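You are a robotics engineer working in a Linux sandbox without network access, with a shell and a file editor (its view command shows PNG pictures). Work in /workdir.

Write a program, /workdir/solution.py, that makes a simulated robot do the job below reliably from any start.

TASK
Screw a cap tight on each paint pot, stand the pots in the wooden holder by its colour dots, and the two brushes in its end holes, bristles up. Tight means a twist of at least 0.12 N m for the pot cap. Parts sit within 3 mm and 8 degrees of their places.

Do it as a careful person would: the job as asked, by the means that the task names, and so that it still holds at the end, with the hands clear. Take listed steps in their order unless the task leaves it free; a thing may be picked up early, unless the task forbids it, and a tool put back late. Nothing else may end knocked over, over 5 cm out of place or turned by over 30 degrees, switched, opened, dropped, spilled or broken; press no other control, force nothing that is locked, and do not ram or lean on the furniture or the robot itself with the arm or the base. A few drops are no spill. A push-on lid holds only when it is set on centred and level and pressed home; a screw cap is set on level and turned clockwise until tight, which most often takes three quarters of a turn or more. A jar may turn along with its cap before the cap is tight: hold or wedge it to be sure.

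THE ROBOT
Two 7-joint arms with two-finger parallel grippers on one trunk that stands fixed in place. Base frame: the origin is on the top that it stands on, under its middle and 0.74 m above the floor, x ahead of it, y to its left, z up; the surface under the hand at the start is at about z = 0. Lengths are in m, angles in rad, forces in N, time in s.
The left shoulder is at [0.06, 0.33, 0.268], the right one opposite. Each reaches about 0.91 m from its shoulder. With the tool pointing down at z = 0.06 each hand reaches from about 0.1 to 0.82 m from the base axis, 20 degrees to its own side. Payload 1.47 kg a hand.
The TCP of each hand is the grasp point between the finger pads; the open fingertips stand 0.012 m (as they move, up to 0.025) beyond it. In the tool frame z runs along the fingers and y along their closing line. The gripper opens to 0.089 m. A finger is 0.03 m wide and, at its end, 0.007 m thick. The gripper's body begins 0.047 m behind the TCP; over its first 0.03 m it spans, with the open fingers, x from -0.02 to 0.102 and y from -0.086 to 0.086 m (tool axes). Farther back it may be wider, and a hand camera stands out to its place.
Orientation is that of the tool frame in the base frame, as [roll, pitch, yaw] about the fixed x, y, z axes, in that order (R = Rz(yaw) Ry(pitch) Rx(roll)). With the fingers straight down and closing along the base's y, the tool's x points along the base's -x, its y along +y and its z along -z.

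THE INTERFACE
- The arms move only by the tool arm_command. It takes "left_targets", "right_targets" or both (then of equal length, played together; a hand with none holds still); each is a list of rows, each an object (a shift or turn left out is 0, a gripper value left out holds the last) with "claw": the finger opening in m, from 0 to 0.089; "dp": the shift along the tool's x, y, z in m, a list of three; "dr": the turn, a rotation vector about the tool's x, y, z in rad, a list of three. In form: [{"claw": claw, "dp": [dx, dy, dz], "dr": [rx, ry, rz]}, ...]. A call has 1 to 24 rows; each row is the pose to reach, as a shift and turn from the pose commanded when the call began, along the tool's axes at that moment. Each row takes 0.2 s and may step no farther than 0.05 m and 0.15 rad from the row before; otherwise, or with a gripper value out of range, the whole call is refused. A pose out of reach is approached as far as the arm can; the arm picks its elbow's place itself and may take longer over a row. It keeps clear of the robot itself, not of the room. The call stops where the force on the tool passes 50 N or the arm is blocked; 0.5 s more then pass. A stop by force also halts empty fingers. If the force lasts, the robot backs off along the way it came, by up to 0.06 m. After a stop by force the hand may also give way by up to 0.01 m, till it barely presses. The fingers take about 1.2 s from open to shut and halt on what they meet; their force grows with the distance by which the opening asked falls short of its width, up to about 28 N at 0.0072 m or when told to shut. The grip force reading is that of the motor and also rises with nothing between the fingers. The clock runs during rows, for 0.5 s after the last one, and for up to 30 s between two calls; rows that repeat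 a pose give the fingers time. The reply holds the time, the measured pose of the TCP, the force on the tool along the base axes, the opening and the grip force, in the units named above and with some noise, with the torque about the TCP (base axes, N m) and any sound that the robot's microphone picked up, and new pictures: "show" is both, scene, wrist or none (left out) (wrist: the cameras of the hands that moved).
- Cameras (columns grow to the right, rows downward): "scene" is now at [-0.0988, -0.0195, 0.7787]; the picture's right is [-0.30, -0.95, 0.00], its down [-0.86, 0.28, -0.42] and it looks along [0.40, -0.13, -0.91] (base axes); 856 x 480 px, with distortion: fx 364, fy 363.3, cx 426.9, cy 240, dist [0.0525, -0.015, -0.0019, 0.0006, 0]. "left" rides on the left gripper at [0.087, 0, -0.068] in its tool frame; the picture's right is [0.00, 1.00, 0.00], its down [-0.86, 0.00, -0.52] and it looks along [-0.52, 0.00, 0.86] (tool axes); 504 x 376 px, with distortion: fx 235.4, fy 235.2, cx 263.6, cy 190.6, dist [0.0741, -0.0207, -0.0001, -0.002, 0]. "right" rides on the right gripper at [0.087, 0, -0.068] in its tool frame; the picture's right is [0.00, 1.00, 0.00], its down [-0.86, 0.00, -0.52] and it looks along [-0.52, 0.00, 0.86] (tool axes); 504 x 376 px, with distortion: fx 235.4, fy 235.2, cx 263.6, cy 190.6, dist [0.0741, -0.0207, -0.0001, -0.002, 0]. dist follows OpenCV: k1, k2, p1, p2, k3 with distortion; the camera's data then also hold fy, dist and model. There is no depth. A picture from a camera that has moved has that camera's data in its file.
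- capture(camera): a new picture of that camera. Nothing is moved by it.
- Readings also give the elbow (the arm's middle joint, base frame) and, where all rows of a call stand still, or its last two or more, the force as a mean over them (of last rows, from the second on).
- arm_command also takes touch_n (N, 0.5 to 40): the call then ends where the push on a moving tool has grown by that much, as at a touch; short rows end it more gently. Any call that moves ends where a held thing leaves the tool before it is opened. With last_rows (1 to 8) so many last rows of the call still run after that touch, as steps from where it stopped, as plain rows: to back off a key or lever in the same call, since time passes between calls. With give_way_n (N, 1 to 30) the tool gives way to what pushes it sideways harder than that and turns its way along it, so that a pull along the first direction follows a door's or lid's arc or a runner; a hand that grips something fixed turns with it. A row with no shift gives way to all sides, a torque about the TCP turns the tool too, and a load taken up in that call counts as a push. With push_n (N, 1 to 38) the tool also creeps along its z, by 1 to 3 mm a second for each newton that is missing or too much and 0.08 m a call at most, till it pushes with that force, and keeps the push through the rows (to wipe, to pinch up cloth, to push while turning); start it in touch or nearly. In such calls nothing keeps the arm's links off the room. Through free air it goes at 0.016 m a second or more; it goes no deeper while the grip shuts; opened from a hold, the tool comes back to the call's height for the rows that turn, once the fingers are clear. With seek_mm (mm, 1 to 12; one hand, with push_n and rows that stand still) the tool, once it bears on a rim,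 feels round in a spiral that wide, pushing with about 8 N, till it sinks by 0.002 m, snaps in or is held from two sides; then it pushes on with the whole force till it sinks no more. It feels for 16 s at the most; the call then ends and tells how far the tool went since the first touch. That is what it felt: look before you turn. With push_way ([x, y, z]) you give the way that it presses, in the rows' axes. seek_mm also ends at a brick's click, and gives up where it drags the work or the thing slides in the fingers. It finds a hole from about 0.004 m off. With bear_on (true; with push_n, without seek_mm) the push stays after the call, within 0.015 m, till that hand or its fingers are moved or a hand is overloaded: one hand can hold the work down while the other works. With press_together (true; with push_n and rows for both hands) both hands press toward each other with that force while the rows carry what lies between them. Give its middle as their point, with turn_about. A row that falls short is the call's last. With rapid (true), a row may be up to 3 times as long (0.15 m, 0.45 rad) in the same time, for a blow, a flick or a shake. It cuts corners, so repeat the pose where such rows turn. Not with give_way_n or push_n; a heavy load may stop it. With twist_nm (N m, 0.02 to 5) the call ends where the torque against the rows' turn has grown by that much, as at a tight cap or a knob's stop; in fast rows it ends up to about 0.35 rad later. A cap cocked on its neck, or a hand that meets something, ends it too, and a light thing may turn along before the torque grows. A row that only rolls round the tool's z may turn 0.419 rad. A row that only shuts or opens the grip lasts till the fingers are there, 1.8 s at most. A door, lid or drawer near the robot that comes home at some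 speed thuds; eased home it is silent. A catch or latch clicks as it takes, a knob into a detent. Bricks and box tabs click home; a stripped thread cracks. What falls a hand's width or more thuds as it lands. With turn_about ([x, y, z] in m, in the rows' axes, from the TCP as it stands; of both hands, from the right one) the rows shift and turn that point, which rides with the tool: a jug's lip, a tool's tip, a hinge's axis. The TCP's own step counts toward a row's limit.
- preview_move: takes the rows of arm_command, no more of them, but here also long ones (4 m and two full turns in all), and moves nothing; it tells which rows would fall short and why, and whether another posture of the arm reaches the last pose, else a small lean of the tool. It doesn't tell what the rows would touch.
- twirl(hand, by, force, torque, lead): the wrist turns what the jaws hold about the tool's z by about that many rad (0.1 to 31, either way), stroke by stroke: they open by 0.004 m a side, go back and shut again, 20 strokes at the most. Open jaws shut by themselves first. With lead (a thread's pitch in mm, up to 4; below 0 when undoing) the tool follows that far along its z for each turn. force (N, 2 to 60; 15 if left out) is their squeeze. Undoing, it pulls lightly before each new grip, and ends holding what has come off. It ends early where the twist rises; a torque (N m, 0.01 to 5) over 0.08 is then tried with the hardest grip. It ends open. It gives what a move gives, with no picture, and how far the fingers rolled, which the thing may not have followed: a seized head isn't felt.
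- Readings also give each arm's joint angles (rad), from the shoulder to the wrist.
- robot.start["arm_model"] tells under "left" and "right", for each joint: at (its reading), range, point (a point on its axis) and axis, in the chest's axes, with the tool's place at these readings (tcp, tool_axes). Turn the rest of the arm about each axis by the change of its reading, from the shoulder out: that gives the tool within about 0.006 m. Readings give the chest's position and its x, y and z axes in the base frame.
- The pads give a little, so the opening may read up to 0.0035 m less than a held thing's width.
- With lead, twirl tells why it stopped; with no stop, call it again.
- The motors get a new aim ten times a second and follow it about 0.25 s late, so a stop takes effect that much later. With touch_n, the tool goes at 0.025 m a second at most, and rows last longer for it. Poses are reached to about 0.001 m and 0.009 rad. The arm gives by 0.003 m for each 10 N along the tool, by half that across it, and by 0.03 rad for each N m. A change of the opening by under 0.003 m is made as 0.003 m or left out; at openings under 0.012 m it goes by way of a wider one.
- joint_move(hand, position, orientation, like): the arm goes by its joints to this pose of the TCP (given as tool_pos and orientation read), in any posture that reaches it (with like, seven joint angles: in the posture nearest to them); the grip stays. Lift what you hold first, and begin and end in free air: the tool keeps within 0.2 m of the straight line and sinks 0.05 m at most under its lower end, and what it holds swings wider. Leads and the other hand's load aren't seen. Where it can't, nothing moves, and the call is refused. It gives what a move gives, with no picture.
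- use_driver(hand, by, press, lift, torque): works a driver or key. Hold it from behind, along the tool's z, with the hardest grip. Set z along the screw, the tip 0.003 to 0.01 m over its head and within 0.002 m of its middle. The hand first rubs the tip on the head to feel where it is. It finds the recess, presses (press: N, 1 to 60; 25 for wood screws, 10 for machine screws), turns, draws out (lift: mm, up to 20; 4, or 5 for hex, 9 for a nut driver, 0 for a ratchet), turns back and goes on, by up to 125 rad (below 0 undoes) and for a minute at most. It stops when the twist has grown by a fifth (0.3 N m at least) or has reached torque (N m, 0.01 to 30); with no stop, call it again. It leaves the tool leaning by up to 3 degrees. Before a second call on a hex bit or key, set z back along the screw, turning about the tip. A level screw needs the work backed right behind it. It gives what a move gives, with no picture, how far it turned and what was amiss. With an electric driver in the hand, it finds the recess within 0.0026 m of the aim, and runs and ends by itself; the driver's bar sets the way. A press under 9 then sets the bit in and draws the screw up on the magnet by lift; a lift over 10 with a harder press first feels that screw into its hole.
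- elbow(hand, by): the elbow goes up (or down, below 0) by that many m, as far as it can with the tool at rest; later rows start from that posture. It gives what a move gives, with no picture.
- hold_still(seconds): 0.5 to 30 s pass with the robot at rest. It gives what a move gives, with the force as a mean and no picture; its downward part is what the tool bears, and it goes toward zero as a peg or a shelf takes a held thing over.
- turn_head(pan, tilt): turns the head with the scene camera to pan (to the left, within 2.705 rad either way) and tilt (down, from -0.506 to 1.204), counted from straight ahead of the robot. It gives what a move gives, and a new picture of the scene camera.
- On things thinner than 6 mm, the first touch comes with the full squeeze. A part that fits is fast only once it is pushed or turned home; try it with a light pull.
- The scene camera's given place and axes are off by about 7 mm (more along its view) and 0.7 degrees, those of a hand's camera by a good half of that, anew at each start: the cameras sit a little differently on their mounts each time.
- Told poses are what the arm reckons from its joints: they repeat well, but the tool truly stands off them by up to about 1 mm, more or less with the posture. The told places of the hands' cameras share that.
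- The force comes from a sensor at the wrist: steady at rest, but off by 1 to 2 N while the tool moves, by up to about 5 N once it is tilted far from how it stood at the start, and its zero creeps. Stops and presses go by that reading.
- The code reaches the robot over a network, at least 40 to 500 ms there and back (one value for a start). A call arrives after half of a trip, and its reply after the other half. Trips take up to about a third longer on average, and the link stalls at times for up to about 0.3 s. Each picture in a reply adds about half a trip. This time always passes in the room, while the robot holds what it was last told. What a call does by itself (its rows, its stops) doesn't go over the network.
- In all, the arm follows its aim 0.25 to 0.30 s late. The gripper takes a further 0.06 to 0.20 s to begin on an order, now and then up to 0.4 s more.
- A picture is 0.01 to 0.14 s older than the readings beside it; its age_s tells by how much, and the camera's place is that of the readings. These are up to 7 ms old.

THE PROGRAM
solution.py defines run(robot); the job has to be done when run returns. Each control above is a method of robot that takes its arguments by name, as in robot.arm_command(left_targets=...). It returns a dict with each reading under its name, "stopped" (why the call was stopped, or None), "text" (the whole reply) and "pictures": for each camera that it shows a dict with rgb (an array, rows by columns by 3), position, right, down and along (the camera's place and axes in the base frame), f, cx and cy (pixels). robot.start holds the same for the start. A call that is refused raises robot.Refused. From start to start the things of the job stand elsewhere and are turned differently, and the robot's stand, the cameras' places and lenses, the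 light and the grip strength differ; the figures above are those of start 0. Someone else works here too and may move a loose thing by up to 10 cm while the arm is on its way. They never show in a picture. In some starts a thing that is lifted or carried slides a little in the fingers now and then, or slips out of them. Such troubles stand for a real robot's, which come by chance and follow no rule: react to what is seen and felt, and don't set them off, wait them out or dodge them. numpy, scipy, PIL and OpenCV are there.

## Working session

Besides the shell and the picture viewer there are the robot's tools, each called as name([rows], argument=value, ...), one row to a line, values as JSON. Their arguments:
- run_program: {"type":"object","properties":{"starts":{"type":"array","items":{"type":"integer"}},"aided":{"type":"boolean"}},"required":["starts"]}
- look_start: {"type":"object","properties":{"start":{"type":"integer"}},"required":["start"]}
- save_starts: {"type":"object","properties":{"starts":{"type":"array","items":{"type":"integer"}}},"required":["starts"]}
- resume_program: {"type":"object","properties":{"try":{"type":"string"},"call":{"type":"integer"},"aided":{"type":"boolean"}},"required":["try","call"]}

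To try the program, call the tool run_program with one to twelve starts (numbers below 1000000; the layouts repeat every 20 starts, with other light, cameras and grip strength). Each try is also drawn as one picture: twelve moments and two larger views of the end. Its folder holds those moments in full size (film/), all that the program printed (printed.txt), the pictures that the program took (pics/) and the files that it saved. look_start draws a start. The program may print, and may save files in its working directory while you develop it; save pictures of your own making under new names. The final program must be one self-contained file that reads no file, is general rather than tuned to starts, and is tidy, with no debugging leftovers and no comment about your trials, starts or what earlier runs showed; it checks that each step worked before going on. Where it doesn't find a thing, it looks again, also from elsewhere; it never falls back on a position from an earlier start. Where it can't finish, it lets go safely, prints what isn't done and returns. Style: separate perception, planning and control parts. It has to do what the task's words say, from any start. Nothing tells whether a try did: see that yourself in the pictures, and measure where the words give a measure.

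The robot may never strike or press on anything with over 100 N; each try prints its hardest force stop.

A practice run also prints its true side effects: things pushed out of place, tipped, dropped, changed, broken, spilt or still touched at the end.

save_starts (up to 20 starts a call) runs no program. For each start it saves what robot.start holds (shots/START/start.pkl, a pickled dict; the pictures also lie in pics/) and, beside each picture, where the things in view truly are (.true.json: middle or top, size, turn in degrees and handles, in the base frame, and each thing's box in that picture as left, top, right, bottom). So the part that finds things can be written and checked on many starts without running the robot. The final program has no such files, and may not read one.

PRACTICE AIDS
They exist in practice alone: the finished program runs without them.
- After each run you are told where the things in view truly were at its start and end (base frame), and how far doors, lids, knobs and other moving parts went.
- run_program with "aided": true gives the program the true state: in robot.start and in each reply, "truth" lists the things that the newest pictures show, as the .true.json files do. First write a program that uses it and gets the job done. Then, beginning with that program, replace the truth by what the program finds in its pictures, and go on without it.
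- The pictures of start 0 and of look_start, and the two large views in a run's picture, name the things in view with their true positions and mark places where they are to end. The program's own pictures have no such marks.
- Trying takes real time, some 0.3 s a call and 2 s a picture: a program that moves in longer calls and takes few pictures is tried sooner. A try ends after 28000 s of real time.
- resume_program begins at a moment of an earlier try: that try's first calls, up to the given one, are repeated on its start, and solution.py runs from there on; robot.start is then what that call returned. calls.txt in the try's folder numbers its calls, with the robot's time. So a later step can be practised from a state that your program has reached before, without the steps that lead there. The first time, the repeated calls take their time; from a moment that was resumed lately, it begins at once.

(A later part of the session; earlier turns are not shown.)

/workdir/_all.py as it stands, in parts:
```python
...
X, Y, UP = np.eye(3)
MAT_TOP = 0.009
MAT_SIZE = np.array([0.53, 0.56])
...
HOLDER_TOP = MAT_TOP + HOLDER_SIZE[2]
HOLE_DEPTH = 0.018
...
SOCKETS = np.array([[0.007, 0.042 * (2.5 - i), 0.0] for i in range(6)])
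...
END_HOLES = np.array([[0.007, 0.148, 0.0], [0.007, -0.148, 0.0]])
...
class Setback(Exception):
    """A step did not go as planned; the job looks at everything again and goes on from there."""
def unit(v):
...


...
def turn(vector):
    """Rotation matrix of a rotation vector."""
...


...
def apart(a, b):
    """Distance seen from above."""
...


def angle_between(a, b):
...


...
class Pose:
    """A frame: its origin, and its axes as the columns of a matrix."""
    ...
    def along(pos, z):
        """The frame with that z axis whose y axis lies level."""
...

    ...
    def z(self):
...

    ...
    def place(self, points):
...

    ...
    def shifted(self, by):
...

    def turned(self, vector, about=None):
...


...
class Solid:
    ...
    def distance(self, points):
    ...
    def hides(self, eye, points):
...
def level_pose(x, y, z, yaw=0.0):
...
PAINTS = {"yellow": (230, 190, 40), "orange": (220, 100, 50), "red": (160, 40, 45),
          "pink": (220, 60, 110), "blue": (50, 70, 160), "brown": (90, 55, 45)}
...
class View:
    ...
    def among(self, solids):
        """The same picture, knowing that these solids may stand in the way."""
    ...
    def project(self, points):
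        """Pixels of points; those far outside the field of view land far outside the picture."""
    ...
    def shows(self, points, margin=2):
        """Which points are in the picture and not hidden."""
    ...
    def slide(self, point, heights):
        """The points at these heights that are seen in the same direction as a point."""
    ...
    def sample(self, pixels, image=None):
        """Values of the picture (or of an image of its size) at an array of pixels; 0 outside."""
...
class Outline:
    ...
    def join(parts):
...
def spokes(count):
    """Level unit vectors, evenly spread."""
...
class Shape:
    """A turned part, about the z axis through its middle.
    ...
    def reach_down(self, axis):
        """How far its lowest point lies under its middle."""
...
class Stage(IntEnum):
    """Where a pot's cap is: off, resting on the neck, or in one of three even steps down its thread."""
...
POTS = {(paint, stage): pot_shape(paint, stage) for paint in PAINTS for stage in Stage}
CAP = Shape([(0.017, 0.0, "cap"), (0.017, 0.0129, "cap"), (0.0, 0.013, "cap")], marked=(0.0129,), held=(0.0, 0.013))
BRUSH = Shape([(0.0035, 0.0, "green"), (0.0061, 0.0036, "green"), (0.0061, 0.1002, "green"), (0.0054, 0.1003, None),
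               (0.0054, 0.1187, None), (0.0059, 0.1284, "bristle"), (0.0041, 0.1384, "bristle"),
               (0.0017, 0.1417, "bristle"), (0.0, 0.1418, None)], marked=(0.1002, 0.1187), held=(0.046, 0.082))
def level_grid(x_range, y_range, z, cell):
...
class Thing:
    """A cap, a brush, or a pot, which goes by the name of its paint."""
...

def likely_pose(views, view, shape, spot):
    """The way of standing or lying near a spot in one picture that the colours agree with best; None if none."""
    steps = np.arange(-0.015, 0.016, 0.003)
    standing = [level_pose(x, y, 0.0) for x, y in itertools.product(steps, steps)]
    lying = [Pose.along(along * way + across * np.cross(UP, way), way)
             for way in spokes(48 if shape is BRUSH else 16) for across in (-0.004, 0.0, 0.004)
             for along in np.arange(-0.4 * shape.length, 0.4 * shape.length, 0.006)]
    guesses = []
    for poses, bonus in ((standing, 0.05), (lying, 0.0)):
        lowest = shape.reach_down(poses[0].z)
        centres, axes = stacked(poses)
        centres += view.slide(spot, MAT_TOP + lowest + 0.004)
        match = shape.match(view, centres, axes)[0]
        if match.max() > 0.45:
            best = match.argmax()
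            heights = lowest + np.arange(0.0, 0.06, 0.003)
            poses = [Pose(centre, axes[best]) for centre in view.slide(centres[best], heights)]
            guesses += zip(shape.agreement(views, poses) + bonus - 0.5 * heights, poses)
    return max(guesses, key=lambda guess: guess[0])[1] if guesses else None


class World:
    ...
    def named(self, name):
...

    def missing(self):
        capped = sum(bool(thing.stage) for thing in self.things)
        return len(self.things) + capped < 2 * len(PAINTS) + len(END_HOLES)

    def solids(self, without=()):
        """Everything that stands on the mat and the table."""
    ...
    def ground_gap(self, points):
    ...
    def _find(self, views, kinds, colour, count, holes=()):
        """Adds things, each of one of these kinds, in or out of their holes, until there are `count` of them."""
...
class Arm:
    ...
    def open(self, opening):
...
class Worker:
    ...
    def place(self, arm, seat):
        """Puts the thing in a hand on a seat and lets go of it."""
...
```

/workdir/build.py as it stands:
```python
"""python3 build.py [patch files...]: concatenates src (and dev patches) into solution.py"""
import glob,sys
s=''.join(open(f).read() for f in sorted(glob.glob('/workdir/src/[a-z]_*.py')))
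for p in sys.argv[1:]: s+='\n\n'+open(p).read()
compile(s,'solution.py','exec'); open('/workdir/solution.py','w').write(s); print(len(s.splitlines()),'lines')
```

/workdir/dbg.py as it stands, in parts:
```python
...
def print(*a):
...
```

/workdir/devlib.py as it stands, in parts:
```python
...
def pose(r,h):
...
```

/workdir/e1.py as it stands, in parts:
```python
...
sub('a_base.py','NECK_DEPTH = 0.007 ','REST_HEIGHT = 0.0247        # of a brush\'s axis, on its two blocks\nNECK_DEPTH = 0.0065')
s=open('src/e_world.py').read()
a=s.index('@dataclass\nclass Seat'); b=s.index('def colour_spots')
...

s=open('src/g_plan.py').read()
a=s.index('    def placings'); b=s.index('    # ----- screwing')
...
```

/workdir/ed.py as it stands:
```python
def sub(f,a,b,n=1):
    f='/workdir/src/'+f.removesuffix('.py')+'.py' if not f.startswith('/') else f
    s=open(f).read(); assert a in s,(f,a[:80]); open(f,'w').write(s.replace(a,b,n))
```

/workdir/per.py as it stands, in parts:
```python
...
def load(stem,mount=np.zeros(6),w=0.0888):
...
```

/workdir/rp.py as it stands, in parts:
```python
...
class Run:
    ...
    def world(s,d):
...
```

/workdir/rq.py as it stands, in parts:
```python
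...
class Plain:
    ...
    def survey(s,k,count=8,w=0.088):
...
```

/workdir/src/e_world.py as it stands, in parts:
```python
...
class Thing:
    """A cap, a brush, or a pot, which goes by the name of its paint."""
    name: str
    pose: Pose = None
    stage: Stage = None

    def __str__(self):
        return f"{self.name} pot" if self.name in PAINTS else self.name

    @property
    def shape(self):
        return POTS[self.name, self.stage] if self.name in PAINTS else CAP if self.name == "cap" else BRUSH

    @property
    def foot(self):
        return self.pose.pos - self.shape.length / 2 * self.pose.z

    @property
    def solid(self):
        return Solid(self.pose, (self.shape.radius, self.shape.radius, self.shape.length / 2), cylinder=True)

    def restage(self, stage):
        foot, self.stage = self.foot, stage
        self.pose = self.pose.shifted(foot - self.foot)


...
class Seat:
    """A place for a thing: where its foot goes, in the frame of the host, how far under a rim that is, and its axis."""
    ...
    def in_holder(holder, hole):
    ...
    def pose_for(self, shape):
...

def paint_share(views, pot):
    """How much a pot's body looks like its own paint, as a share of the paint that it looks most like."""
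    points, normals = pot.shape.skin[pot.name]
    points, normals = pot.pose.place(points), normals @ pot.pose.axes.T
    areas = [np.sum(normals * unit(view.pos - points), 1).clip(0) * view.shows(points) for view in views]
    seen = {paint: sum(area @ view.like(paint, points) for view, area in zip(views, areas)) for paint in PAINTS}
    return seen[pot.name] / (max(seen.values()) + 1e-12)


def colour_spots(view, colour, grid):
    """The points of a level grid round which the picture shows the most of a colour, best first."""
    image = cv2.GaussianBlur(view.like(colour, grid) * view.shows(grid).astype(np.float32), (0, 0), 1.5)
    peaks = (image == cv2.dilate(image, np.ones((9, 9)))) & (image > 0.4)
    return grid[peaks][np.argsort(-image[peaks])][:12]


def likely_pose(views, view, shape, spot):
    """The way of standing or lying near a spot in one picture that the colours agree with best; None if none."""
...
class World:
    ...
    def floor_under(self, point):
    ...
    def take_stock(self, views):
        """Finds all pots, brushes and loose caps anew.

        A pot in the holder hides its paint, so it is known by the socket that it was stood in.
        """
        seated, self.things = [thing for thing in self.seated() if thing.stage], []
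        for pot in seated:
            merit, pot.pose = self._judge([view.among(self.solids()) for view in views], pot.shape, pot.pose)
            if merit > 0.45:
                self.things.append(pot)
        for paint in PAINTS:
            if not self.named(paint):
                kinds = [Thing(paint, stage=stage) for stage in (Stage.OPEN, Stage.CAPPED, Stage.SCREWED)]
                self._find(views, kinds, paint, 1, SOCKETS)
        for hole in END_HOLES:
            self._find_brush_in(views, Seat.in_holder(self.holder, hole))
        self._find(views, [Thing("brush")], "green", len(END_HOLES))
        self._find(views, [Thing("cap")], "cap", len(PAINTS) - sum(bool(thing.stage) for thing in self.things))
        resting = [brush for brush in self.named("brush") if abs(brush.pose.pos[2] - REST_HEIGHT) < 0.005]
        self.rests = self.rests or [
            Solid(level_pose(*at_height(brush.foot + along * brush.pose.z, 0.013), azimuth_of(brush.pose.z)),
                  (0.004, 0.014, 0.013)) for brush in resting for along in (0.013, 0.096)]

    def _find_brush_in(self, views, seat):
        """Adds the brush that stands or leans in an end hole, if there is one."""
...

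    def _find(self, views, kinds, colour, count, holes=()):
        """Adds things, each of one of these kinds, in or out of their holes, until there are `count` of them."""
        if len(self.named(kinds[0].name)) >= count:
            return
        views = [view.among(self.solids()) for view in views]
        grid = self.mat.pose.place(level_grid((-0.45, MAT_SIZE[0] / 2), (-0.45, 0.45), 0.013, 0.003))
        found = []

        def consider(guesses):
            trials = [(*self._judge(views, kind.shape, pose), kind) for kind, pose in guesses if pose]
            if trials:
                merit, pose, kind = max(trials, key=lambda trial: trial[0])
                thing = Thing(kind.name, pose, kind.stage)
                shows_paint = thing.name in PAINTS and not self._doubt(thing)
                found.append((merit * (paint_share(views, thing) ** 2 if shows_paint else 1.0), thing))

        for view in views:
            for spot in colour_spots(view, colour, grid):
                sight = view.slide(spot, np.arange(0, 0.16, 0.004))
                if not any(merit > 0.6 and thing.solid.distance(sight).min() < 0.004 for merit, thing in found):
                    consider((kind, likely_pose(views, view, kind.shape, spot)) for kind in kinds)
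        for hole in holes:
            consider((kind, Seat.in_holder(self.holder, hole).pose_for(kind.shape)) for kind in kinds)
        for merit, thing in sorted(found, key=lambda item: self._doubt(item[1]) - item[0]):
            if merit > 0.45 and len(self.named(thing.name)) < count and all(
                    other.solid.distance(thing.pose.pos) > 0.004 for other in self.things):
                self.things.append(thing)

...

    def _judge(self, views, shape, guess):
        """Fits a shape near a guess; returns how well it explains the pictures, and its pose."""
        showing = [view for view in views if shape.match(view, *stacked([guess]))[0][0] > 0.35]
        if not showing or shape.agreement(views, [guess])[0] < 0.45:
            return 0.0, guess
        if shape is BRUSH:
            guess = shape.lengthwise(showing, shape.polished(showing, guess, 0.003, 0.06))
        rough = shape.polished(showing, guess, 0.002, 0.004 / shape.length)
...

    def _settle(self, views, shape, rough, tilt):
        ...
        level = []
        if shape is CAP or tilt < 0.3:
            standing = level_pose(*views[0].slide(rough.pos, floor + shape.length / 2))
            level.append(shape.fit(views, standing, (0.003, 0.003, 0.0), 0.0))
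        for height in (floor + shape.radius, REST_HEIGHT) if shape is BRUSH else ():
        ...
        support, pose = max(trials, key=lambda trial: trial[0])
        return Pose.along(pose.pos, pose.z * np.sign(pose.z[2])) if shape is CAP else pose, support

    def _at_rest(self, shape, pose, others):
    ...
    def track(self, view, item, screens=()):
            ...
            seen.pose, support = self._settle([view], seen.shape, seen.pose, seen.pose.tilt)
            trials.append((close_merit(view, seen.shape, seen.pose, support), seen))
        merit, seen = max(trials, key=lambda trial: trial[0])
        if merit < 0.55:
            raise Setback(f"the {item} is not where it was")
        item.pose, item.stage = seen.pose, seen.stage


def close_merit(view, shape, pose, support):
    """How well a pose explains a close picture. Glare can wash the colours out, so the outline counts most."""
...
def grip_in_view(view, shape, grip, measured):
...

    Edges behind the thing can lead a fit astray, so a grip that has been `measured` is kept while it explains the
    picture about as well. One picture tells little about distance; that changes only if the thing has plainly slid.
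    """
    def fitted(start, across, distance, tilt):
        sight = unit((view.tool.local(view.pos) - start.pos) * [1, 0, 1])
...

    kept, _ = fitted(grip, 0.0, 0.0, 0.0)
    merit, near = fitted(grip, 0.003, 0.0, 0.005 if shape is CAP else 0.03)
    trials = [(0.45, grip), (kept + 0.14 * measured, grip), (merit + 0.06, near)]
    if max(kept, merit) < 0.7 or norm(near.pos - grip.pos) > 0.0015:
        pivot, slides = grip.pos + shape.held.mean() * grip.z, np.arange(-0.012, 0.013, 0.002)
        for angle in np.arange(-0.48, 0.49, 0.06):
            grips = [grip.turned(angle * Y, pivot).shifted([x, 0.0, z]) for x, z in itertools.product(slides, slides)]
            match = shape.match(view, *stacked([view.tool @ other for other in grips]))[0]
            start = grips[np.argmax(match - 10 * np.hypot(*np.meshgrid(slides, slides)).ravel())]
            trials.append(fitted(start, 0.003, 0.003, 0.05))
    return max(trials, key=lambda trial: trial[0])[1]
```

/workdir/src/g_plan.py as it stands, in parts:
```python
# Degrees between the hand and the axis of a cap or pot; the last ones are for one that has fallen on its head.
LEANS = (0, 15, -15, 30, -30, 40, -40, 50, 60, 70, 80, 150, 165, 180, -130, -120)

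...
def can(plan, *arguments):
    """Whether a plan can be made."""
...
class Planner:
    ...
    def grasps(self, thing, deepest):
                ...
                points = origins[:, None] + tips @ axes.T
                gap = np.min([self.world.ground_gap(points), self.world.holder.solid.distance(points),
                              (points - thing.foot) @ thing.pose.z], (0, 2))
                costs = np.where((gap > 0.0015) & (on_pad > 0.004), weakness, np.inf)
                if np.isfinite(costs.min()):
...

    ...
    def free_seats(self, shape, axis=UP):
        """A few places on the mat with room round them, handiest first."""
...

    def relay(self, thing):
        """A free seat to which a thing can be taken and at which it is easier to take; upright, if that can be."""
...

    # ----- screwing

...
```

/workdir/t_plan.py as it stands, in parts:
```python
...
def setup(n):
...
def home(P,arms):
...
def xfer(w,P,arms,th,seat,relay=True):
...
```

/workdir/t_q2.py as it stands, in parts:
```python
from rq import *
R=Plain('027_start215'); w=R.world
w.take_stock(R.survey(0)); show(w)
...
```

```bash
cd /workdir && cat /tmp/bash_jobs.1000/a57ed32751b3/stdout; cat > t_body2.py <<'EOF'
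import pickle,numpy as np,cv2
np.set_printoptions(precision=2,suppress=True,linewidth=200)
res=pickle.load(open('body.pkl','rb'))
P=['yellow','orange','red','pink','blue','brown']
def wmed(x,w,q=0.5):
    o=np.argsort(x); c=np.cumsum(w[o]); return x[o][np.searchsorted(c,q*c[-1])]
rows=[]
for name,k,p,st,seated,C in res:
    w=C[:,3]*C[:,4]
    if w.sum()<=0: continue
    rgb=C[:,:3]+8
    f=np.c_[np.log(rgb[:,0]/rgb[:,1]),np.log(rgb[:,2]/rgb[:,1]),np.log(rgb.max(1))]
    rows.append((p,st>0,seated,[wmed(f[:,i],w) for i in range(3)],w.sum(),name,k))
for capped,seated in ((False,False),(True,False),(True,True)):
    print('capped',capped,'seated',seated)
    for p in P:
        F=np.array([r[3] for r in rows if r[:3]==(p,capped,seated)]); W=[r[4] for r in rows if r[:3]==(p,capped,seated)]
        if len(F): print('  %-7s'%p,len(F),'mean',F.mean(0),'sd',F.std(0),'min',F.min(0),'max',F.max(0),'w',np.percentile(W,[0,50]).round())
for r in rows:
    if r[5]=='027_start210': print(r[0],np.array(r[3]))
EOF
python3 t_body2.py
```

```text
438
capped False seated False
  yellow  26 mean [ 0.18 -1.24  5.03] sd [0.01 0.09 0.03] min [ 0.17 -1.47  4.95] max [ 0.2  -1.08  5.09] w [1658. 2102.]
  orange  27 mean [ 0.67 -0.56  4.95] sd [0.02 0.04 0.11] min [ 0.63 -0.64  4.51] max [ 0.7  -0.5   5.07] w [ 707. 1525.]
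  red     35 mean [ 1.03 -0.05  4.64] sd [0.04 0.01 0.04] min [ 0.95 -0.08  4.49] max [ 1.11 -0.03  4.71] w [ 756. 1676.]
  pink    43 mean [1.08 0.45 4.99] sd [0.04 0.03 0.04] min [1.02 0.4  4.91] max [1.17 0.51 5.09] w [1348. 1956.]
  blue    45 mean [-0.32  0.59  4.56] sd [0.02 0.02 0.04] min [-0.36  0.53  4.47] max [-0.28  0.62  4.65] w [1404. 1938.]
  brown   49 mean [ 0.32 -0.16  4.22] sd [0.02 0.01 0.04] min [ 0.29 -0.22  4.14] max [ 0.4  -0.14  4.29] w [1451. 1973.]
capped True seated False
  yellow  23 mean [ 0.15 -0.87  4.63] sd [0.01 0.07 0.08] min [ 0.1  -0.95  4.42] max [ 0.16 -0.69  4.72] w [304. 370.]
  orange  22 mean [ 0.57 -0.38  4.31] sd [0.02 0.04 0.04] min [ 0.54 -0.53  4.16] max [ 0.62 -0.34  4.38] w [218. 436.]
  red     14 mean [ 0.99 -0.01  4.38] sd [0.08 0.02 0.09] min [ 0.83 -0.05  4.14] max [1.09 0.02 4.48] w [337. 372.]
  pink    6 mean [0.85 0.35 4.53] sd [0.09 0.06 0.12] min [0.72 0.27 4.36] max [0.98 0.42 4.65] w [291. 383.]
  blue    5 mean [-0.57  0.52  4.35] sd [0.12 0.09 0.22] min [-0.7   0.42  4.14] max [-0.35  0.65  4.76] w [356. 383.]
  brown   1 mean [ 0.1  -0.05  3.64] sd [0. 0. 0.] min [ 0.1  -0.05  3.64] max [ 0.1  -0.05  3.64] w [419. 419.]
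capped True seated True
  yellow  24 mean [ 0.3  -0.8   4.18] sd [0.03 0.07 0.2 ] min [ 0.24 -0.99  3.9 ] max [ 0.36 -0.68  4.58] w [11. 13.]
  orange  24 mean [ 0.51 -0.6   4.11] sd [0.03 0.08 0.11] min [ 0.46 -0.84  3.86] max [ 0.57 -0.49  4.32] w [ 9. 11.]
  red     24 mean [ 0.57 -0.4   3.89] sd [0.03 0.1  0.11] min [ 0.5  -0.61  3.73] max [ 0.65 -0.23  4.11] w [7. 8.]
  pink    24 mean [ 0.65 -0.12  4.06] sd [0.04 0.1  0.09] min [ 0.59 -0.29  3.86] max [0.75 0.01 4.23] w [7. 9.]
  blue    23 mean [ 0.24 -0.21  3.65] sd [0.04 0.18 0.15] min [ 0.18 -0.5   3.47] max [0.33 0.02 3.96] w [ 8. 12.]
  brown   23 mean [ 0.37 -0.52  3.91] sd [0.04 0.14 0.2 ] min [ 0.27 -0.88  3.55] max [ 0.43 -0.32  4.38] w [ 8. 13.]
yellow [ 0.13 -0.78  4.58]
red [ 0.86 -0.05  4.48]
pink [0.75 0.28 4.36]
blue [-0.59  0.46  4.34]
orange [ 0.57 -0.39  4.16]
brown [ 0.31 -0.18  4.16]
```

```bash
cd /workdir && cat > t_hol.py <<'EOF'
from rp import *
from rq import Plain
def ratios(views,pose,r1=0.0152,r2=0.0115):
    rim,ins=(pose.place(r*spokes(24)+CAP.length/2*UP) for r in (r1,r2)); out=[]
    for v in views:
        if unit(v.pos-pose.pos)@pose.z>0.5:
            sh=v.shows(rim)&v.shows(ins)
            a,b=(v.sample(v.project(p))[:,0] for p in (rim,ins)); out.append((a/(b+1))[sh])
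    return out
def rep(tag,views,w):
    for t in w.named('cap'):
        o=ratios([v.among(w.solids([t])) for v in views],t.pose); a=np.concatenate(o)
        print(tag,t.pose.pos*1e3,'t%.0f'%np.degrees(t.pose.tilt),len(a),'med %.2f q75 %.2f share %.2f'%(np.median(a),np.percentile(a,75),np.mean(a>1.1)),np.array([np.median(x) for x in o if len(x)>8]))
R=Plain('027_start215'); w=R.world
for k in (0,1,2,3,4,6,8,10):
    V=R.survey(k,8,0.05); w.things=[]; w._find(V,[Thing('cap')],'cap',6 if k==0 else 4 if k<4 else 2 if k<10 else 1); rep(k,V,w)
EOF
python3 t_hol.py
```

```text
0 [230.99 -43.1   15.5 ] t0 130 med 0.90 q75 0.95 share 0.00 [0.87 0.94 0.9  0.95 0.97 0.86]
0 [ 188.45 -104.31   12.21] t22 48 med 0.92 q75 0.97 share 0.00 [0.97 0.88]
0 [ 219.21 -233.07   15.5 ] t0 110 med 0.95 q75 0.97 share 0.00 [0.94 0.95 0.99 0.95 0.87]
0 [226.57 179.92  15.5 ] t0 126 med 0.91 q75 0.94 share 0.00 [0.93 0.93 0.91 0.84 0.95 0.88]
0 [193.    98.2   14.23] t31 24 med 0.88 q75 0.89 share 0.00 [0.88]
0 [285.24  46.75  15.5 ] t0 164 med 0.94 q75 0.96 share 0.00 [0.89 0.93 0.96 0.96 0.83 0.95 0.99 0.85]
1 [ 188.54 -104.13   12.27] t22 48 med 0.93 q75 0.97 share 0.00 [0.97 0.88]
1 [192.93  98.24  13.97] t31 24 med 0.87 q75 0.90 share 0.00 [0.87]
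1 [285.41  46.82  15.5 ] t0 173 med 0.92 q75 0.96 share 0.00 [0.89 0.91 0.96 0.95 0.81 0.94 0.98 0.85]
1 [450.77 -66.19  48.55] t0 148 med 0.95 q75 0.98 share 0.00 [0.94 0.95 0.95 0.99 0.94 0.86]
2 [ 188.44 -104.34   12.4 ] t23 48 med 0.92 q75 0.97 share 0.00 [0.97 0.87]
2 [285.61  46.76  15.5 ] t0 174 med 0.93 q75 0.96 share 0.00 [0.89 0.91 0.96 0.95 0.82 0.94 0.97 0.85]
2 [193.01  98.25  14.21] t31 24 med 0.88 q75 0.90 share 0.00 [0.88]
2 [262.   -33.44  15.5 ] t0 156 med 1.48 q75 2.00 share 0.96 [1.41 1.76 1.63 1.85 1.83 1.48 1.6  1.21]
3 [ 191.84 -104.29   13.39] t27 48 med 0.92 q75 0.97 share 0.00 [0.98 0.88]
3 [192.95  98.33  13.99] t31 24 med 0.87 q75 0.91 share 0.00 [0.87]
3 [285.28  46.81  15.5 ] t0 172 med 0.93 q75 0.96 share 0.00 [0.91 0.92 0.96 0.94 0.85 0.94 0.98 0.84]
3 [261.69 -33.42  15.5 ] t0 155 med 1.46 q75 1.94 share 0.96 [1.46 1.84 1.66 1.86 1.82 1.55 1.44 1.21]
4 [193.02  98.12  14.15] t31 24 med 0.88 q75 0.90 share 0.00 [0.88]
4 [262.76 -32.36  15.5 ] t0 156 med 1.49 q75 1.98 share 0.96 [1.47 1.75 1.59 1.83 1.94 1.53 1.23]
6 [192.87  98.25  14.07] t31 24 med 0.87 q75 0.90 share 0.00 [0.87]
6 [265.06 -31.02  15.5 ] t0 157 med 1.50 q75 1.99 share 0.97 [1.48 1.74 1.67 1.89 1.84 1.57 1.21]
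8 [192.89  98.39  13.92] t31 24 med 0.87 q75 0.91 share 0.00 [0.87]
8 [266.43 -29.75  15.5 ] t0 160 med 1.50 q75 1.99 share 0.94 [1.4  1.81 1.68 1.91 1.82 1.57 1.14]
10 [268.44 -30.1   15.5 ] t0 162 med 1.49 q75 1.93 share 0.94 [1.49 1.74 1.72 1.82 1.76 1.52 1.13]
```

```bash
cd /workdir && cat > ch1.py <<'EOF'
from ed import sub
s=open('src/e_world.py').read()
# ---- Thing.cap
sub('e_world','''    def restage(self, stage):
''','''    @property
    def cap(self):
        """The cap of a capped pot."""
        return Thing("cap", self.pose.shifted((self.shape.length - CAP.length) / 2 * self.pose.z))

    def restage(self, stage):
''')
a=s[s.index('def paint_share'):s.index('def colour_spots')]
sub('e_world',a,'''def tint_of(rgb):
    """Red and blue against green, on a scale that hardly changes with the light."""
    return np.log((rgb[..., [0, 2]] + 8) / (rgb[..., [1]] + 8))


def paint_misfits(views, pot):
    """For each paint, how far the tint of a pot's body is from it; sheen and shade may make the body paler."""
    points, normals = pot.shape.skin[pot.name]
    points, normals = pot.pose.place(points), unit(normals @ pot.pose.axes.T)
    tints = []
    for view in views:
        shown = view.shows(points) & (np.sum(normals * unit(view.pos - points), 1) > 0.4)
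        if pot.stage:
            shown &= ~pot.cap.solid.hides(view.pos, points)
        tints += list(tint_of(view.sample(view.project(points))[shown]))
    tint, paler = np.median(tints or [(0.0, 0.0)], 0), np.linspace(0.6, 1.0, 9)[:, None]
    return {paint: np.hypot(*(paler * tint_of(np.array(rgb)) - tint).T).min() for paint, rgb in PAINTS.items()}


def right_way_round(views, pose):
    """A cap's pose with the axis towards its closed end. At the open end the inside is darker than the rim."""
    hollow = 0.0
    for view in views:
        facing = unit(view.pos - pose.pos) @ pose.z
        end = np.sign(facing) * CAP.length / 2 * UP
        rim, inside = (pose.place(end + radius * spokes(24)) for radius in (0.0152, 0.0115))
        shown = view.shows(rim)
        if abs(facing) > 0.4 and shown.mean() > 0.5:
            bright, dark = (view.sample(view.project(points))[shown, 0] + 1 for points in (rim, inside))
            hollow += np.sign(facing) * np.clip(np.median(bright / dark) - 1.1, -0.2, 0.2)
    return Pose.along(pose.pos, -pose.z if hollow > 0 else pose.z)


''')
sub('e_world','''        for paint in PAINTS:
            if not self.named(paint):
                kinds = [Thing(paint, stage=stage) for stage in (Stage.OPEN, Stage.CAPPED, Stage.SCREWED)]
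                self._find(views, kinds, paint, 1, SOCKETS)
        for hole in END_HOLES:
            self._find_brush_in(views, Seat.in_holder(self.holder, hole))
        self._find(views, [Thing("brush")], "green", len(END_HOLES))
        self._find(views, [Thing("cap")], "cap", len(PAINTS) - sum(bool(thing.stage) for thing in self.things))
''','''        for pot in self._find_pots(views):
            if pot.stage:
                self._part_cocked_cap(views, pot)
        for hole in END_HOLES:
            self._find_brush_in(views, Seat.in_holder(self.holder, hole))
        self._find_more(views, "brush", "green", len(END_HOLES))
        self._find_more(views, "cap", "cap", len(PAINTS) - sum(bool(thing.stage) for thing in self.things))
''')
s=open('src/e_world.py').read()
a=s[s.index('    def _find(self'):s.index('    def _judge')]
sub('e_world',a,'''    def _find_pots(self, views):
        """Adds and returns the pots that are not yet known. The paints are dealt out among them all at once."""
        paints, found = [paint for paint in PAINTS if not self.named(paint)], []
        for paint in paints:
            kinds = [Thing(paint, stage=stage) for stage in (Stage.OPEN, Stage.CAPPED, Stage.SCREWED)]
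            found += self._search(views, kinds, paint, SOCKETS)
        found, pots = self._distinct(found), []
        screened = [[view.among(self.solids() + [other.solid for _, other in found if other is not pot])
                     for view in views] for _, pot in found]
        costs = np.zeros((len(found), len(paints)))
        for row, ((merit, pot), seen_by) in enumerate(zip(found, screened)):
            misfits = self._misfits(seen_by, pot)
            costs[row] = [min(misfits[paint], 0.4) - merit * (misfits[paint] < 0.4) for paint in paints]
        for row, column in zip(*linear_sum_assignment(costs)):
            if costs[row, column] < 0:
                pots.append(Thing(paints[column], found[row][1].pose, found[row][1].stage))
        self.things += pots
        return pots

    def _misfits(self, views, pot):
        """How badly each paint suits a pot. A capped pot in a socket hides its paint and goes by the dot beside it."""
        if not pot.stage or self.floor_under(pot.foot) != HOLDER_TOP - HOLE_DEPTH:
            return paint_misfits(views, pot)
        sockets = zip(self.holder.paints, self.holder.pose.place(SOCKETS))
        return {paint: 0.15 if apart(pot.foot, socket) < 0.01 else 0.35 for paint, socket in sockets}

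    def _part_cocked_cap(self, views, pot):
        """A cap that sits askew on its pot counts as a loose one."""
        views, cap = [view.among(self.solids(without=[pot])) for view in views], pot.cap.pose
        _, square = CAP.fit(views, cap, (0.001, 0.001, 0.003), 0.0)
        trials = [CAP.fit(views, cap.turned(0.25 * axis), 0.002, 0.2) for axis in spokes(4)]
        pose, askew = max(trials, key=lambda trial: trial[1].support)
        if angle_between(pose.z, cap.z) > 0.15 and askew.support > max(square.support + 0.1, 0.6):
            pot.restage(Stage.OPEN)
            self.things.append(Thing("cap", Pose.along(pose.pos, pose.z)))

    def _find_more(self, views, name, colour, count):
        """Adds caps or brushes until there are `count` of them."""
        wanted = count - len(self.named(name))
        if wanted > 0:
            self.things += [thing for _, thing in self._distinct(self._search(views, [Thing(name)], colour))[:wanted]]

    def _search(self, views, kinds, colour, holes=()):
        """What may be a thing of one of these kinds, where its colour shows or in a hole, as (merit, thing)."""
        views = [view.among(self.solids()) for view in views]
        grid = self.mat.pose.place(level_grid((-0.45, MAT_SIZE[0] / 2), (-0.45, 0.45), 0.013, 0.003))
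        found = []

        def consider(guesses):
            trials = [(*self._judge(views, kind.shape, pose), kind) for kind, pose in guesses if pose]
            if trials:
                merit, pose, kind = max(trials, key=lambda trial: trial[0])
                found.append((merit, Thing(kind.name, pose, kind.stage)))

        for view in views:
            for spot in colour_spots(view, colour, grid):
                sight = view.slide(spot, np.arange(0, 0.16, 0.004))
                if not any(merit > 0.6 and thing.solid.distance(sight).min() < 0.004 for merit, thing in found):
                    consider((kind, likely_pose(views, view, kind.shape, spot)) for kind in kinds)
        for hole in holes:
            consider((kind, Seat.in_holder(self.holder, hole).pose_for(kind.shape)) for kind in kinds)
        return found

    def _distinct(self, found):
        """The finds that are good and do not lie within a better one or a known thing, best first."""
        kept = []
        for merit, thing in sorted(found, key=lambda item: -item[0]):
            others = self.things + [other for _, other in kept]
            if merit > 0.45 and all(other.solid.distance(thing.pose.pos) > 0.004 for other in others):
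                kept.append((merit, thing))
        return kept

''')
sub('e_world','''        if shape is CAP or tilt < 0.3:
            standing = level_pose(*views[0].slide(rough.pos, floor + shape.length / 2))
''','''        if shape is CAP or math.sin(tilt) < 0.3:
            standing = Pose.along(views[0].slide(rough.pos, floor + shape.length / 2), np.sign(1.8 - tilt) * UP)
''')
sub('e_world','''        return Pose.along(pose.pos, pose.z * np.sign(pose.z[2])) if shape is CAP else pose, support
''','''        return right_way_round(views, pose) if shape is CAP else pose, support
''')
sub('e_world','''            trials.append((close_merit(view, seen.shape, seen.pose, support), seen))
''','''            trials.append((close_merit(view, seen.shape, seen.pose, support), seen))
        if math.sin(item.pose.tilt) > 0.1:        # one picture tells little about a tilt, so the known one is favoured
            pose, fit = item.shape.fit([view], item.pose, (0.003, 0.003, 0.0), 0.0)
            trials.append((close_merit(view, item.shape, pose, fit.support), Thing(item.name, pose, item.stage)))
''')
sub('e_world','''    picture about as well. One picture tells little about distance; that changes only if the thing has plainly slid.
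''','''    picture about as well. One picture tells little about distance; that changes only if the thing has plainly slid.
    A cap's outline is much the same at any tilt, so it keeps the tilt at which it was taken.
''')
sub('e_world','''    kept, _ = fitted(grip, 0.0, 0.0, 0.0)
    merit, near = fitted(grip, 0.003, 0.0, 0.005 if shape is CAP else 0.03)
''','''    may_tilt = shape is not CAP
    kept, _ = fitted(grip, 0.0, 0.0, 0.0)
    merit, near = fitted(grip, 0.003, 0.0, 0.03 * may_tilt)
''')
sub('e_world','''        for angle in np.arange(-0.48, 0.49, 0.06):
''','''        for angle in np.arange(-0.48, 0.49, 0.06) if may_tilt else (0.0,):
''')
sub('e_world','''fitted(start, 0.003, 0.003, 0.05))''','''fitted(start, 0.003, 0.003, 0.05 * may_tilt))''')
sub('c_shape','''CAP = Shape([(0.017, 0.0, "cap"), (0.017, 0.0129, "cap"), (0.0, 0.013, "cap")], marked=(0.0129,), held=(0.0, 0.013))''',
'''CAP = Shape([(0.017, 0.0, "cap"), (0.017, 0.0129, "cap"), (0.0, 0.013, "cap")], marked=(0.0, 0.0129), held=(0.0, 0.013))''')
EOF
python3 ch1.py && python3 build.py && python3 lint.py && cat > t_q3.py <<'EOF'
from rq import *
from rp import Run
from multiprocessing import Pool
import io,contextlib
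def job(a):
    o=io.StringIO()
    with contextlib.redirect_stdout(o):
        t0=time.process_time()
        if a[0].startswith('027'):
            R=Plain(a[0]); w=R.world; w.take_stock(R.survey(a[1],8,0.05))
        else:
            R=Run(a[0]); r=[r for r in R.rec if r['what']=='take_stock'][a[1]]; w=R.world(r['world']); w.take_stock([R.view(v) for v in r['views']])
        print(a,'%.0f s'%(time.process_time()-t0),'; '.join('%s%s %s t%.0f'%(t.name,'' if t.stage is None else int(t.stage),(t.pose.pos*1e3).round().astype(int),np.degrees(t.pose.tilt)) for t in w.things if t.name!='brush'))
    return o.getvalue()
if __name__=='__main__':
    with Pool(2) as p: print(''.join(p.map(job,[('027_start210',1),('027_start210',2),('027_start215',1),('027_start215',2),('027_start215',5),('028_start215',1),('028_start215',2),('028_start215',4)],1)))
EOF
python3 t_q3.py
```

```text
2143 lines
undefined []
unused []
attrs? []
long []
('027_start210', 1) 26 s yellow4 [457 -57  32] t0; pink4 [426  10  32] t0; blue4 [ 456 -124   32] t0; red4 [ 483 -219   32] t0; orange4 [474 127  32] t0; brown0 [438 100  31] t0; cap [264  76  16] t0
('027_start210', 2) 34 s orange4 [474 126  32] t0; yellow4 [363  79  38] t0; pink4 [362 -45  38] t0; blue4 [362 -87  38] t0; red4 [363  -3  38] t0; brown0 [436  98  31] t0; cap [264  76  16] t0
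('027_start215', 1) 23 s yellow4 [451 -66  32] t0; pink0 [458  10  31] t0; orange4 [466 149  32] t0; blue0 [ 487 -132   31] t0; red0 [ 481 -190   31] t0; brown0 [459  78  31] t0; cap [ 189 -104   12] t22; cap [193  98  14] t31; cap [285  47  15] t0; cap [ 508 -231   15] t180
('027_start215', 2) 23 s yellow4 [451 -66  32] t0; pink0 [458  10  31] t0; orange4 [466 149  32] t0; blue0 [ 486 -132   31] t0; red0 [ 484 -186   31] t0; brown0 [459  78  31] t0; cap [ 188 -104   12] t23; cap [286  47  15] t0; cap [193  98  14] t31; cap [262 -33  16] t180
('027_start215', 5) 25 s yellow4 [451 -66  32] t0; pink4 [460  12  32] t0; orange4 [466 149  32] t0; blue0 [ 491 -130   31] t0; brown0 [459  78  31] t0; red1 [ 488 -180   34] t0; cap [193  98  14] t31; cap [265 -32  15] t180
('028_start215', 1) 21 s yellow4 [463 -56  32] t0; orange4 [466 151  32] t0; blue0 [ 486 -132   31] t0; pink0 [490 -22  31] t0; brown0 [459  78  31] t0; red0 [ 490 -197   31] t0; cap [ 489 -194   52] t19; cap [ 188 -105   13] t22; cap [285  47  16] t0; cap [193  98  15] t31
('028_start215', 2) 20 s yellow4 [463 -56  32] t0; blue0 [ 486 -132   31] t0; orange4 [466 151  32] t0; pink0 [490 -22  31] t0; brown0 [459  78  31] t0; red0 [ 491 -197   31] t0; cap [ 489 -194   52] t20; cap [ 189 -105   12] t23; cap [285  47  15] t0; cap [193  98  15] t31
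('028_start215', 4) 21 s yellow4 [463 -56  32] t0; orange4 [466 151  32] t0; blue0 [ 486 -132   31] t0; pink0 [490 -22  31] t0; brown0 [459  78  31] t0; red0 [ 490 -196   31] t0; cap [ 489 -195   51] t20; cap [ 188 -104   13] t22; cap [193  98  15] t31; cap [285  47  15] t0
```

```bash
cd /workdir && cat > ch2.py <<'EOF'
from ed import sub
sub('e_world','''        if shape is CAP or math.sin(tilt) < 0.3:
            standing = Pose.along(views[0].slide(rough.pos, floor + shape.length / 2), np.sign(1.8 - tilt) * UP)
''','''        if shape is CAP or math.sin(tilt) < 0.3:
            standing = Pose.along(views[0].slide(rough.pos, floor + shape.length / 2), UP if tilt < 2.0 else -UP)
''')
sub('e_world','''    standing = [level_pose(x, y, 0.0) for x, y in itertools.product(steps, steps)]
''','''    standing, on_head = ([Pose.along([x, y, 0.0], way) for x, y in itertools.product(steps, steps)] for way in (UP, -UP))
''')
sub('e_world','''def likely_pose(views, view, shape, spot):
    """The way of standing or lying near a spot in one picture that the colours agree with best; None if none."""
    steps = np.arange(-0.015, 0.016, 0.003)
''','''def likely_pose(views, view, kind, spot):
    """The way of standing or lying near a spot in one picture that the colours agree with best; None if none."""
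    shape, steps = kind.shape, np.arange(-0.015, 0.016, 0.003)
''')
sub('e_world','''    for poses, bonus in ((standing, 0.05), (lying, 0.0)):
''','''    for poses, bonus in [(standing, 0.05), (lying, 0.0)] + [(on_head, -0.05)] * (kind.stage == Stage.SCREWED):
''')
sub('e_world','likely_pose(views, view, kind.shape, spot)','likely_pose(views, view, kind, spot)')
sub('g_plan','''LEANS = (0, 15, -15, 30, -30, 40, -40, 50, 60, 70, 80, 150, 165, 180, -130, -120)''','''LEANS = (0, 15, -15, 30, -30, 40, -40, 50, 60, 70, 80, 90, 150, 165, 180, -130, -120)''')
sub('g_plan','''                gap = np.min([self.world.ground_gap(points), self.world.holder.solid.distance(points),
                              (points - thing.foot) @ thing.pose.z], (0, 2))
''','''                over_foot = np.where(abs(lean) < 2.0, (points - thing.foot) @ thing.pose.z, 1.0)
                gap = np.min([self.world.ground_gap(points), self.world.holder.solid.distance(points), over_foot], (0, 2))
''')
s=open('src/g_plan.py').read()
a=s[s.index('    def relay('):s.index('    # ----- screwing')]
sub('g_plan',a,'''    def seats_within_reach(self, thing, axes):
        """Free seats, with one of these axes, to which a thing can be taken."""
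        return (seat for axis in axes for seat in self.free_seats(thing.shape, axis) if can(self.transfer, thing, seat))

    def relays(self, thing):
        """Free seats at which a thing is easier to take: a brush lying, a pot upright, a cap so that it falls flat."""
        if thing.shape is BRUSH:
            return self.seats_within_reach(thing, (X, Y, -Y))
        aslant = [unit(UP + 0.55 * way) for way in spokes(6)] * (thing.shape is CAP and thing.pose.tilt > 1.0)
        return self.seats_within_reach(thing, [UP, *aslant])

    def relay(self, thing):
        """The best such seat; for a thing that cannot be righted in one go, one on which it lies ready for that."""
        seat = next(self.relays(thing), None)
        if seat:
            return seat
        for seat in self.seats_within_reach(thing, spokes(8)) if thing.pose.tilt > 1.0 else ():
            onward = copy.copy(self)
            onward.world = self.world.with_moved(thing, lying := Thing(thing.name, seat.pose_for(thing.shape), thing.stage))
            if next(onward.relays(lying), None):
                return seat
        raise Setback(f"there is no way to move the {thing}")

''')
sub('e_world','''    def missing(self):
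''','''    def with_moved(self, thing, moved):
        """The world as it would be with one thing replaced."""
        other = copy.copy(self)
        other.things = [moved if item is thing else item for item in self.things]
        return other

    def missing(self):
''')
EOF
python3 ch2.py && cat > t_flip2.py <<'EOF'
from t_plan import *
from multiprocessing import Pool
import io,contextlib
def job(a):
    n,kind,pos,tilt,az=a; o=io.StringIO()
    with contextlib.redirect_stdout(o):
        w,P,arms=setup(n); H=w.holder.pose.pos
        for c in w.named('cap')[:5]: w.things.remove(c)
        th=Thing('cap') if kind=='cap' else Thing('red',stage=Stage.SCREWED)
        axis=turn(math.radians(az)*UP)@turn(math.radians(tilt)*Y)@UP
        th.pose=Pose.along(np.array([H[0]+pos[0],H[1]+pos[1],MAT_TOP+th.shape.reach_down(axis)]),axis); w.things.append(th)
        print(a)
        for k in range(3):
            if th.pose.tilt<0.7: break
            home(P,arms); t0=time.process_time()
            try: seat=P.relay(th)
            except Setback: print('   NO RELAY %.0f s'%(time.process_time()-t0)); break
            print('   relay %.0f s'%(time.process_time()-t0),np.array(seat.axis),end='')
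            try: xfer(w,P,arms,th,seat,False)
            except Setback as e: print('   SETBACK',e); break
    return o.getvalue()
if __name__=='__main__':
    J=[(15,'cap',(-0.09,0.0),180,0),(15,'cap',(0.06,0.16),180,0),(0,'cap',(-0.09,-0.12),180,0),(0,'pot',(-0.09,0.1),180,0)]+[(15,'cap',(-0.09,0.05),90,az) for az in (0,90,180,270)]+[(0,'pot',(-0.09,0.05),90,az) for az in (0,90,180,270)]
    with Pool(2) as p: print(''.join(p.map(job,J,1)))
EOF
time timeout 550 python3 t_flip2.py 2>&1 | cut -c1-200
```

```text
(15, 'cap', (-0.09, 0.0), 180, 0)
   relay 50 s [0.38 0.92 0.  ]  cap [267. -25.] t180 l az-105 tilt60 c4.10 o52 Jh0.17 g [-11.    0.   21.4] -> l az-113 tilt30 c0.59 o46 Jh0.17  1.8s
   relay 1 s [0. 0. 1.]  cap [242.  55.] t90 r az68 tilt30 c4.25 o52 Jh0.17 g [-11.   -0.   22.9] -> r az105 tilt60 c2.07 o46 Jh0.17  1.3s
(15, 'cap', (0.06, 0.16), 180, 0)
   NO RELAY 56 s
(0, 'cap', (-0.09, -0.12), 180, 0)
   relay 44 s [-0.38  0.92  0.  ]  cap [ 217. -245.] t180 l az-105 tilt60 c4.37 o52 Jh0.17 g [-11.    0.   21.4] -> l az-68 tilt30 c0.98 o46 Jh0.18  1.6s
   relay 7 s [0.   0.48 0.88]  cap [202. -65.] t90 r az112 tilt20 c2.48 o52 Jh0.17 g [-11.    0.   21.4] -> r az97 tilt43 c0.85 o46 Jh0.17  1.1s
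(0, 'pot', (-0.09, 0.1), 180, 0)
   relay 40 s [-0.38 -0.92  0.  ]  red pot [217. -25.] t180 l az-105 tilt60 c4.87 o52 Jh0.17 g [ 3.42 -0.   13.08] -> l az67 tilt30 c1.05 o46 h0.10  1.8s
   relay 1 s [0. 0. 1.]  red pot [182.  55.] t90 l az-121 tilt33 c2.82 o52 Jh0.17 g [-6.42 -0.   28.23] -> l az-150 tilt60 c1.65 o46 Jh0.17  1.5s
(15, 'cap', (-0.09, 0.05), 90, 0)
   relay 4 s [0.42 0.24 0.88]  cap [267.  25.] t90 l az0 tilt20 c3.30 o52 Jh0.17 g [-11.    0.   21.4] -> l az50 tilt52 c1.19 o46 Jh0.17  1.0s
(15, 'cap', (-0.09, 0.05), 90, 90)
   relay 1 s [0. 0. 1.]  cap [267.  25.] t90 r az90 tilt30 c4.18 o52 Jh0.17 g [-11.    0.   22.9] -> r az105 tilt60 c2.09 o46 Jh0.17  1.4s
(15, 'cap', (-0.09, 0.05), 90, 180)
   relay 5 s [0.42 0.24 0.88]  cap [267.  25.] t90 r az180 tilt20 c3.22 o52 Jh0.17 g [-11.   -0.   21.4] -> r az50 tilt52 c1.17 o46 Jh0.17  1.1s
(15, 'cap', (-0.09, 0.05), 90, 270)
   relay 1 s [0. 0. 1.]  cap [267.  25.] t90 r az-90 tilt30 c4.14 o52 Jh0.17 g [-11.    0.   22.9] -> r az105 tilt60 c2.09 o46 h0.11  1.5s
(0, 'pot', (-0.09, 0.05), 90, 0)
   relay 1 s [0. 0. 1.]  red pot [217. -75.] t90 l az0 tilt20 c2.98 o52 Jh0.17 g [-15.65   0.    21.09] -> l az-165 tilt70 c2.23 o46 Jh0.17  1.5s
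(0, 'pot', (-0.09, 0.05), 90, 90)
   relay 2 s [0. 0. 1.]  red pot [217. -75.] t90 r az90 tilt40 c2.23 o52 Jh0.17 g [-12.75   0.    28.1 ] -> r az135 tilt50 c1.19 o46 Jh0.17  1.8s
(0, 'pot', (-0.09, 0.05), 90, 180)
   relay 4 s [0.92 0.38 0.  ]  red pot [217. -75.] t90 l az180 tilt0 c0.38 o52 Jh0.17 g [-16.65   0.    15.4 ] -> l az23 tilt0 c0.08 o46 h0.11  0.5s
   relay 1 s [0. 0. 1.]  red pot [192.  35.] t90 l az23 tilt30 c2.59 o52 Jh0.17 g [-14.42  -0.    23.73] -> l az-135 tilt60 c1.62 o46 h0.10  1.3s
(0, 'pot', (-0.09, 0.05), 90, 270)
   relay 2 s [0. 0. 1.]  red pot [217. -75.] t90 l az-90 tilt20 c2.97 o52 Jh0.17 g [-15.65   0.    21.09] -> l az-165 tilt70 c2.23 o46 Jh0.17  1.8s

real	2m3.364s
user	4m1.973s
sys	0m0.369s
```

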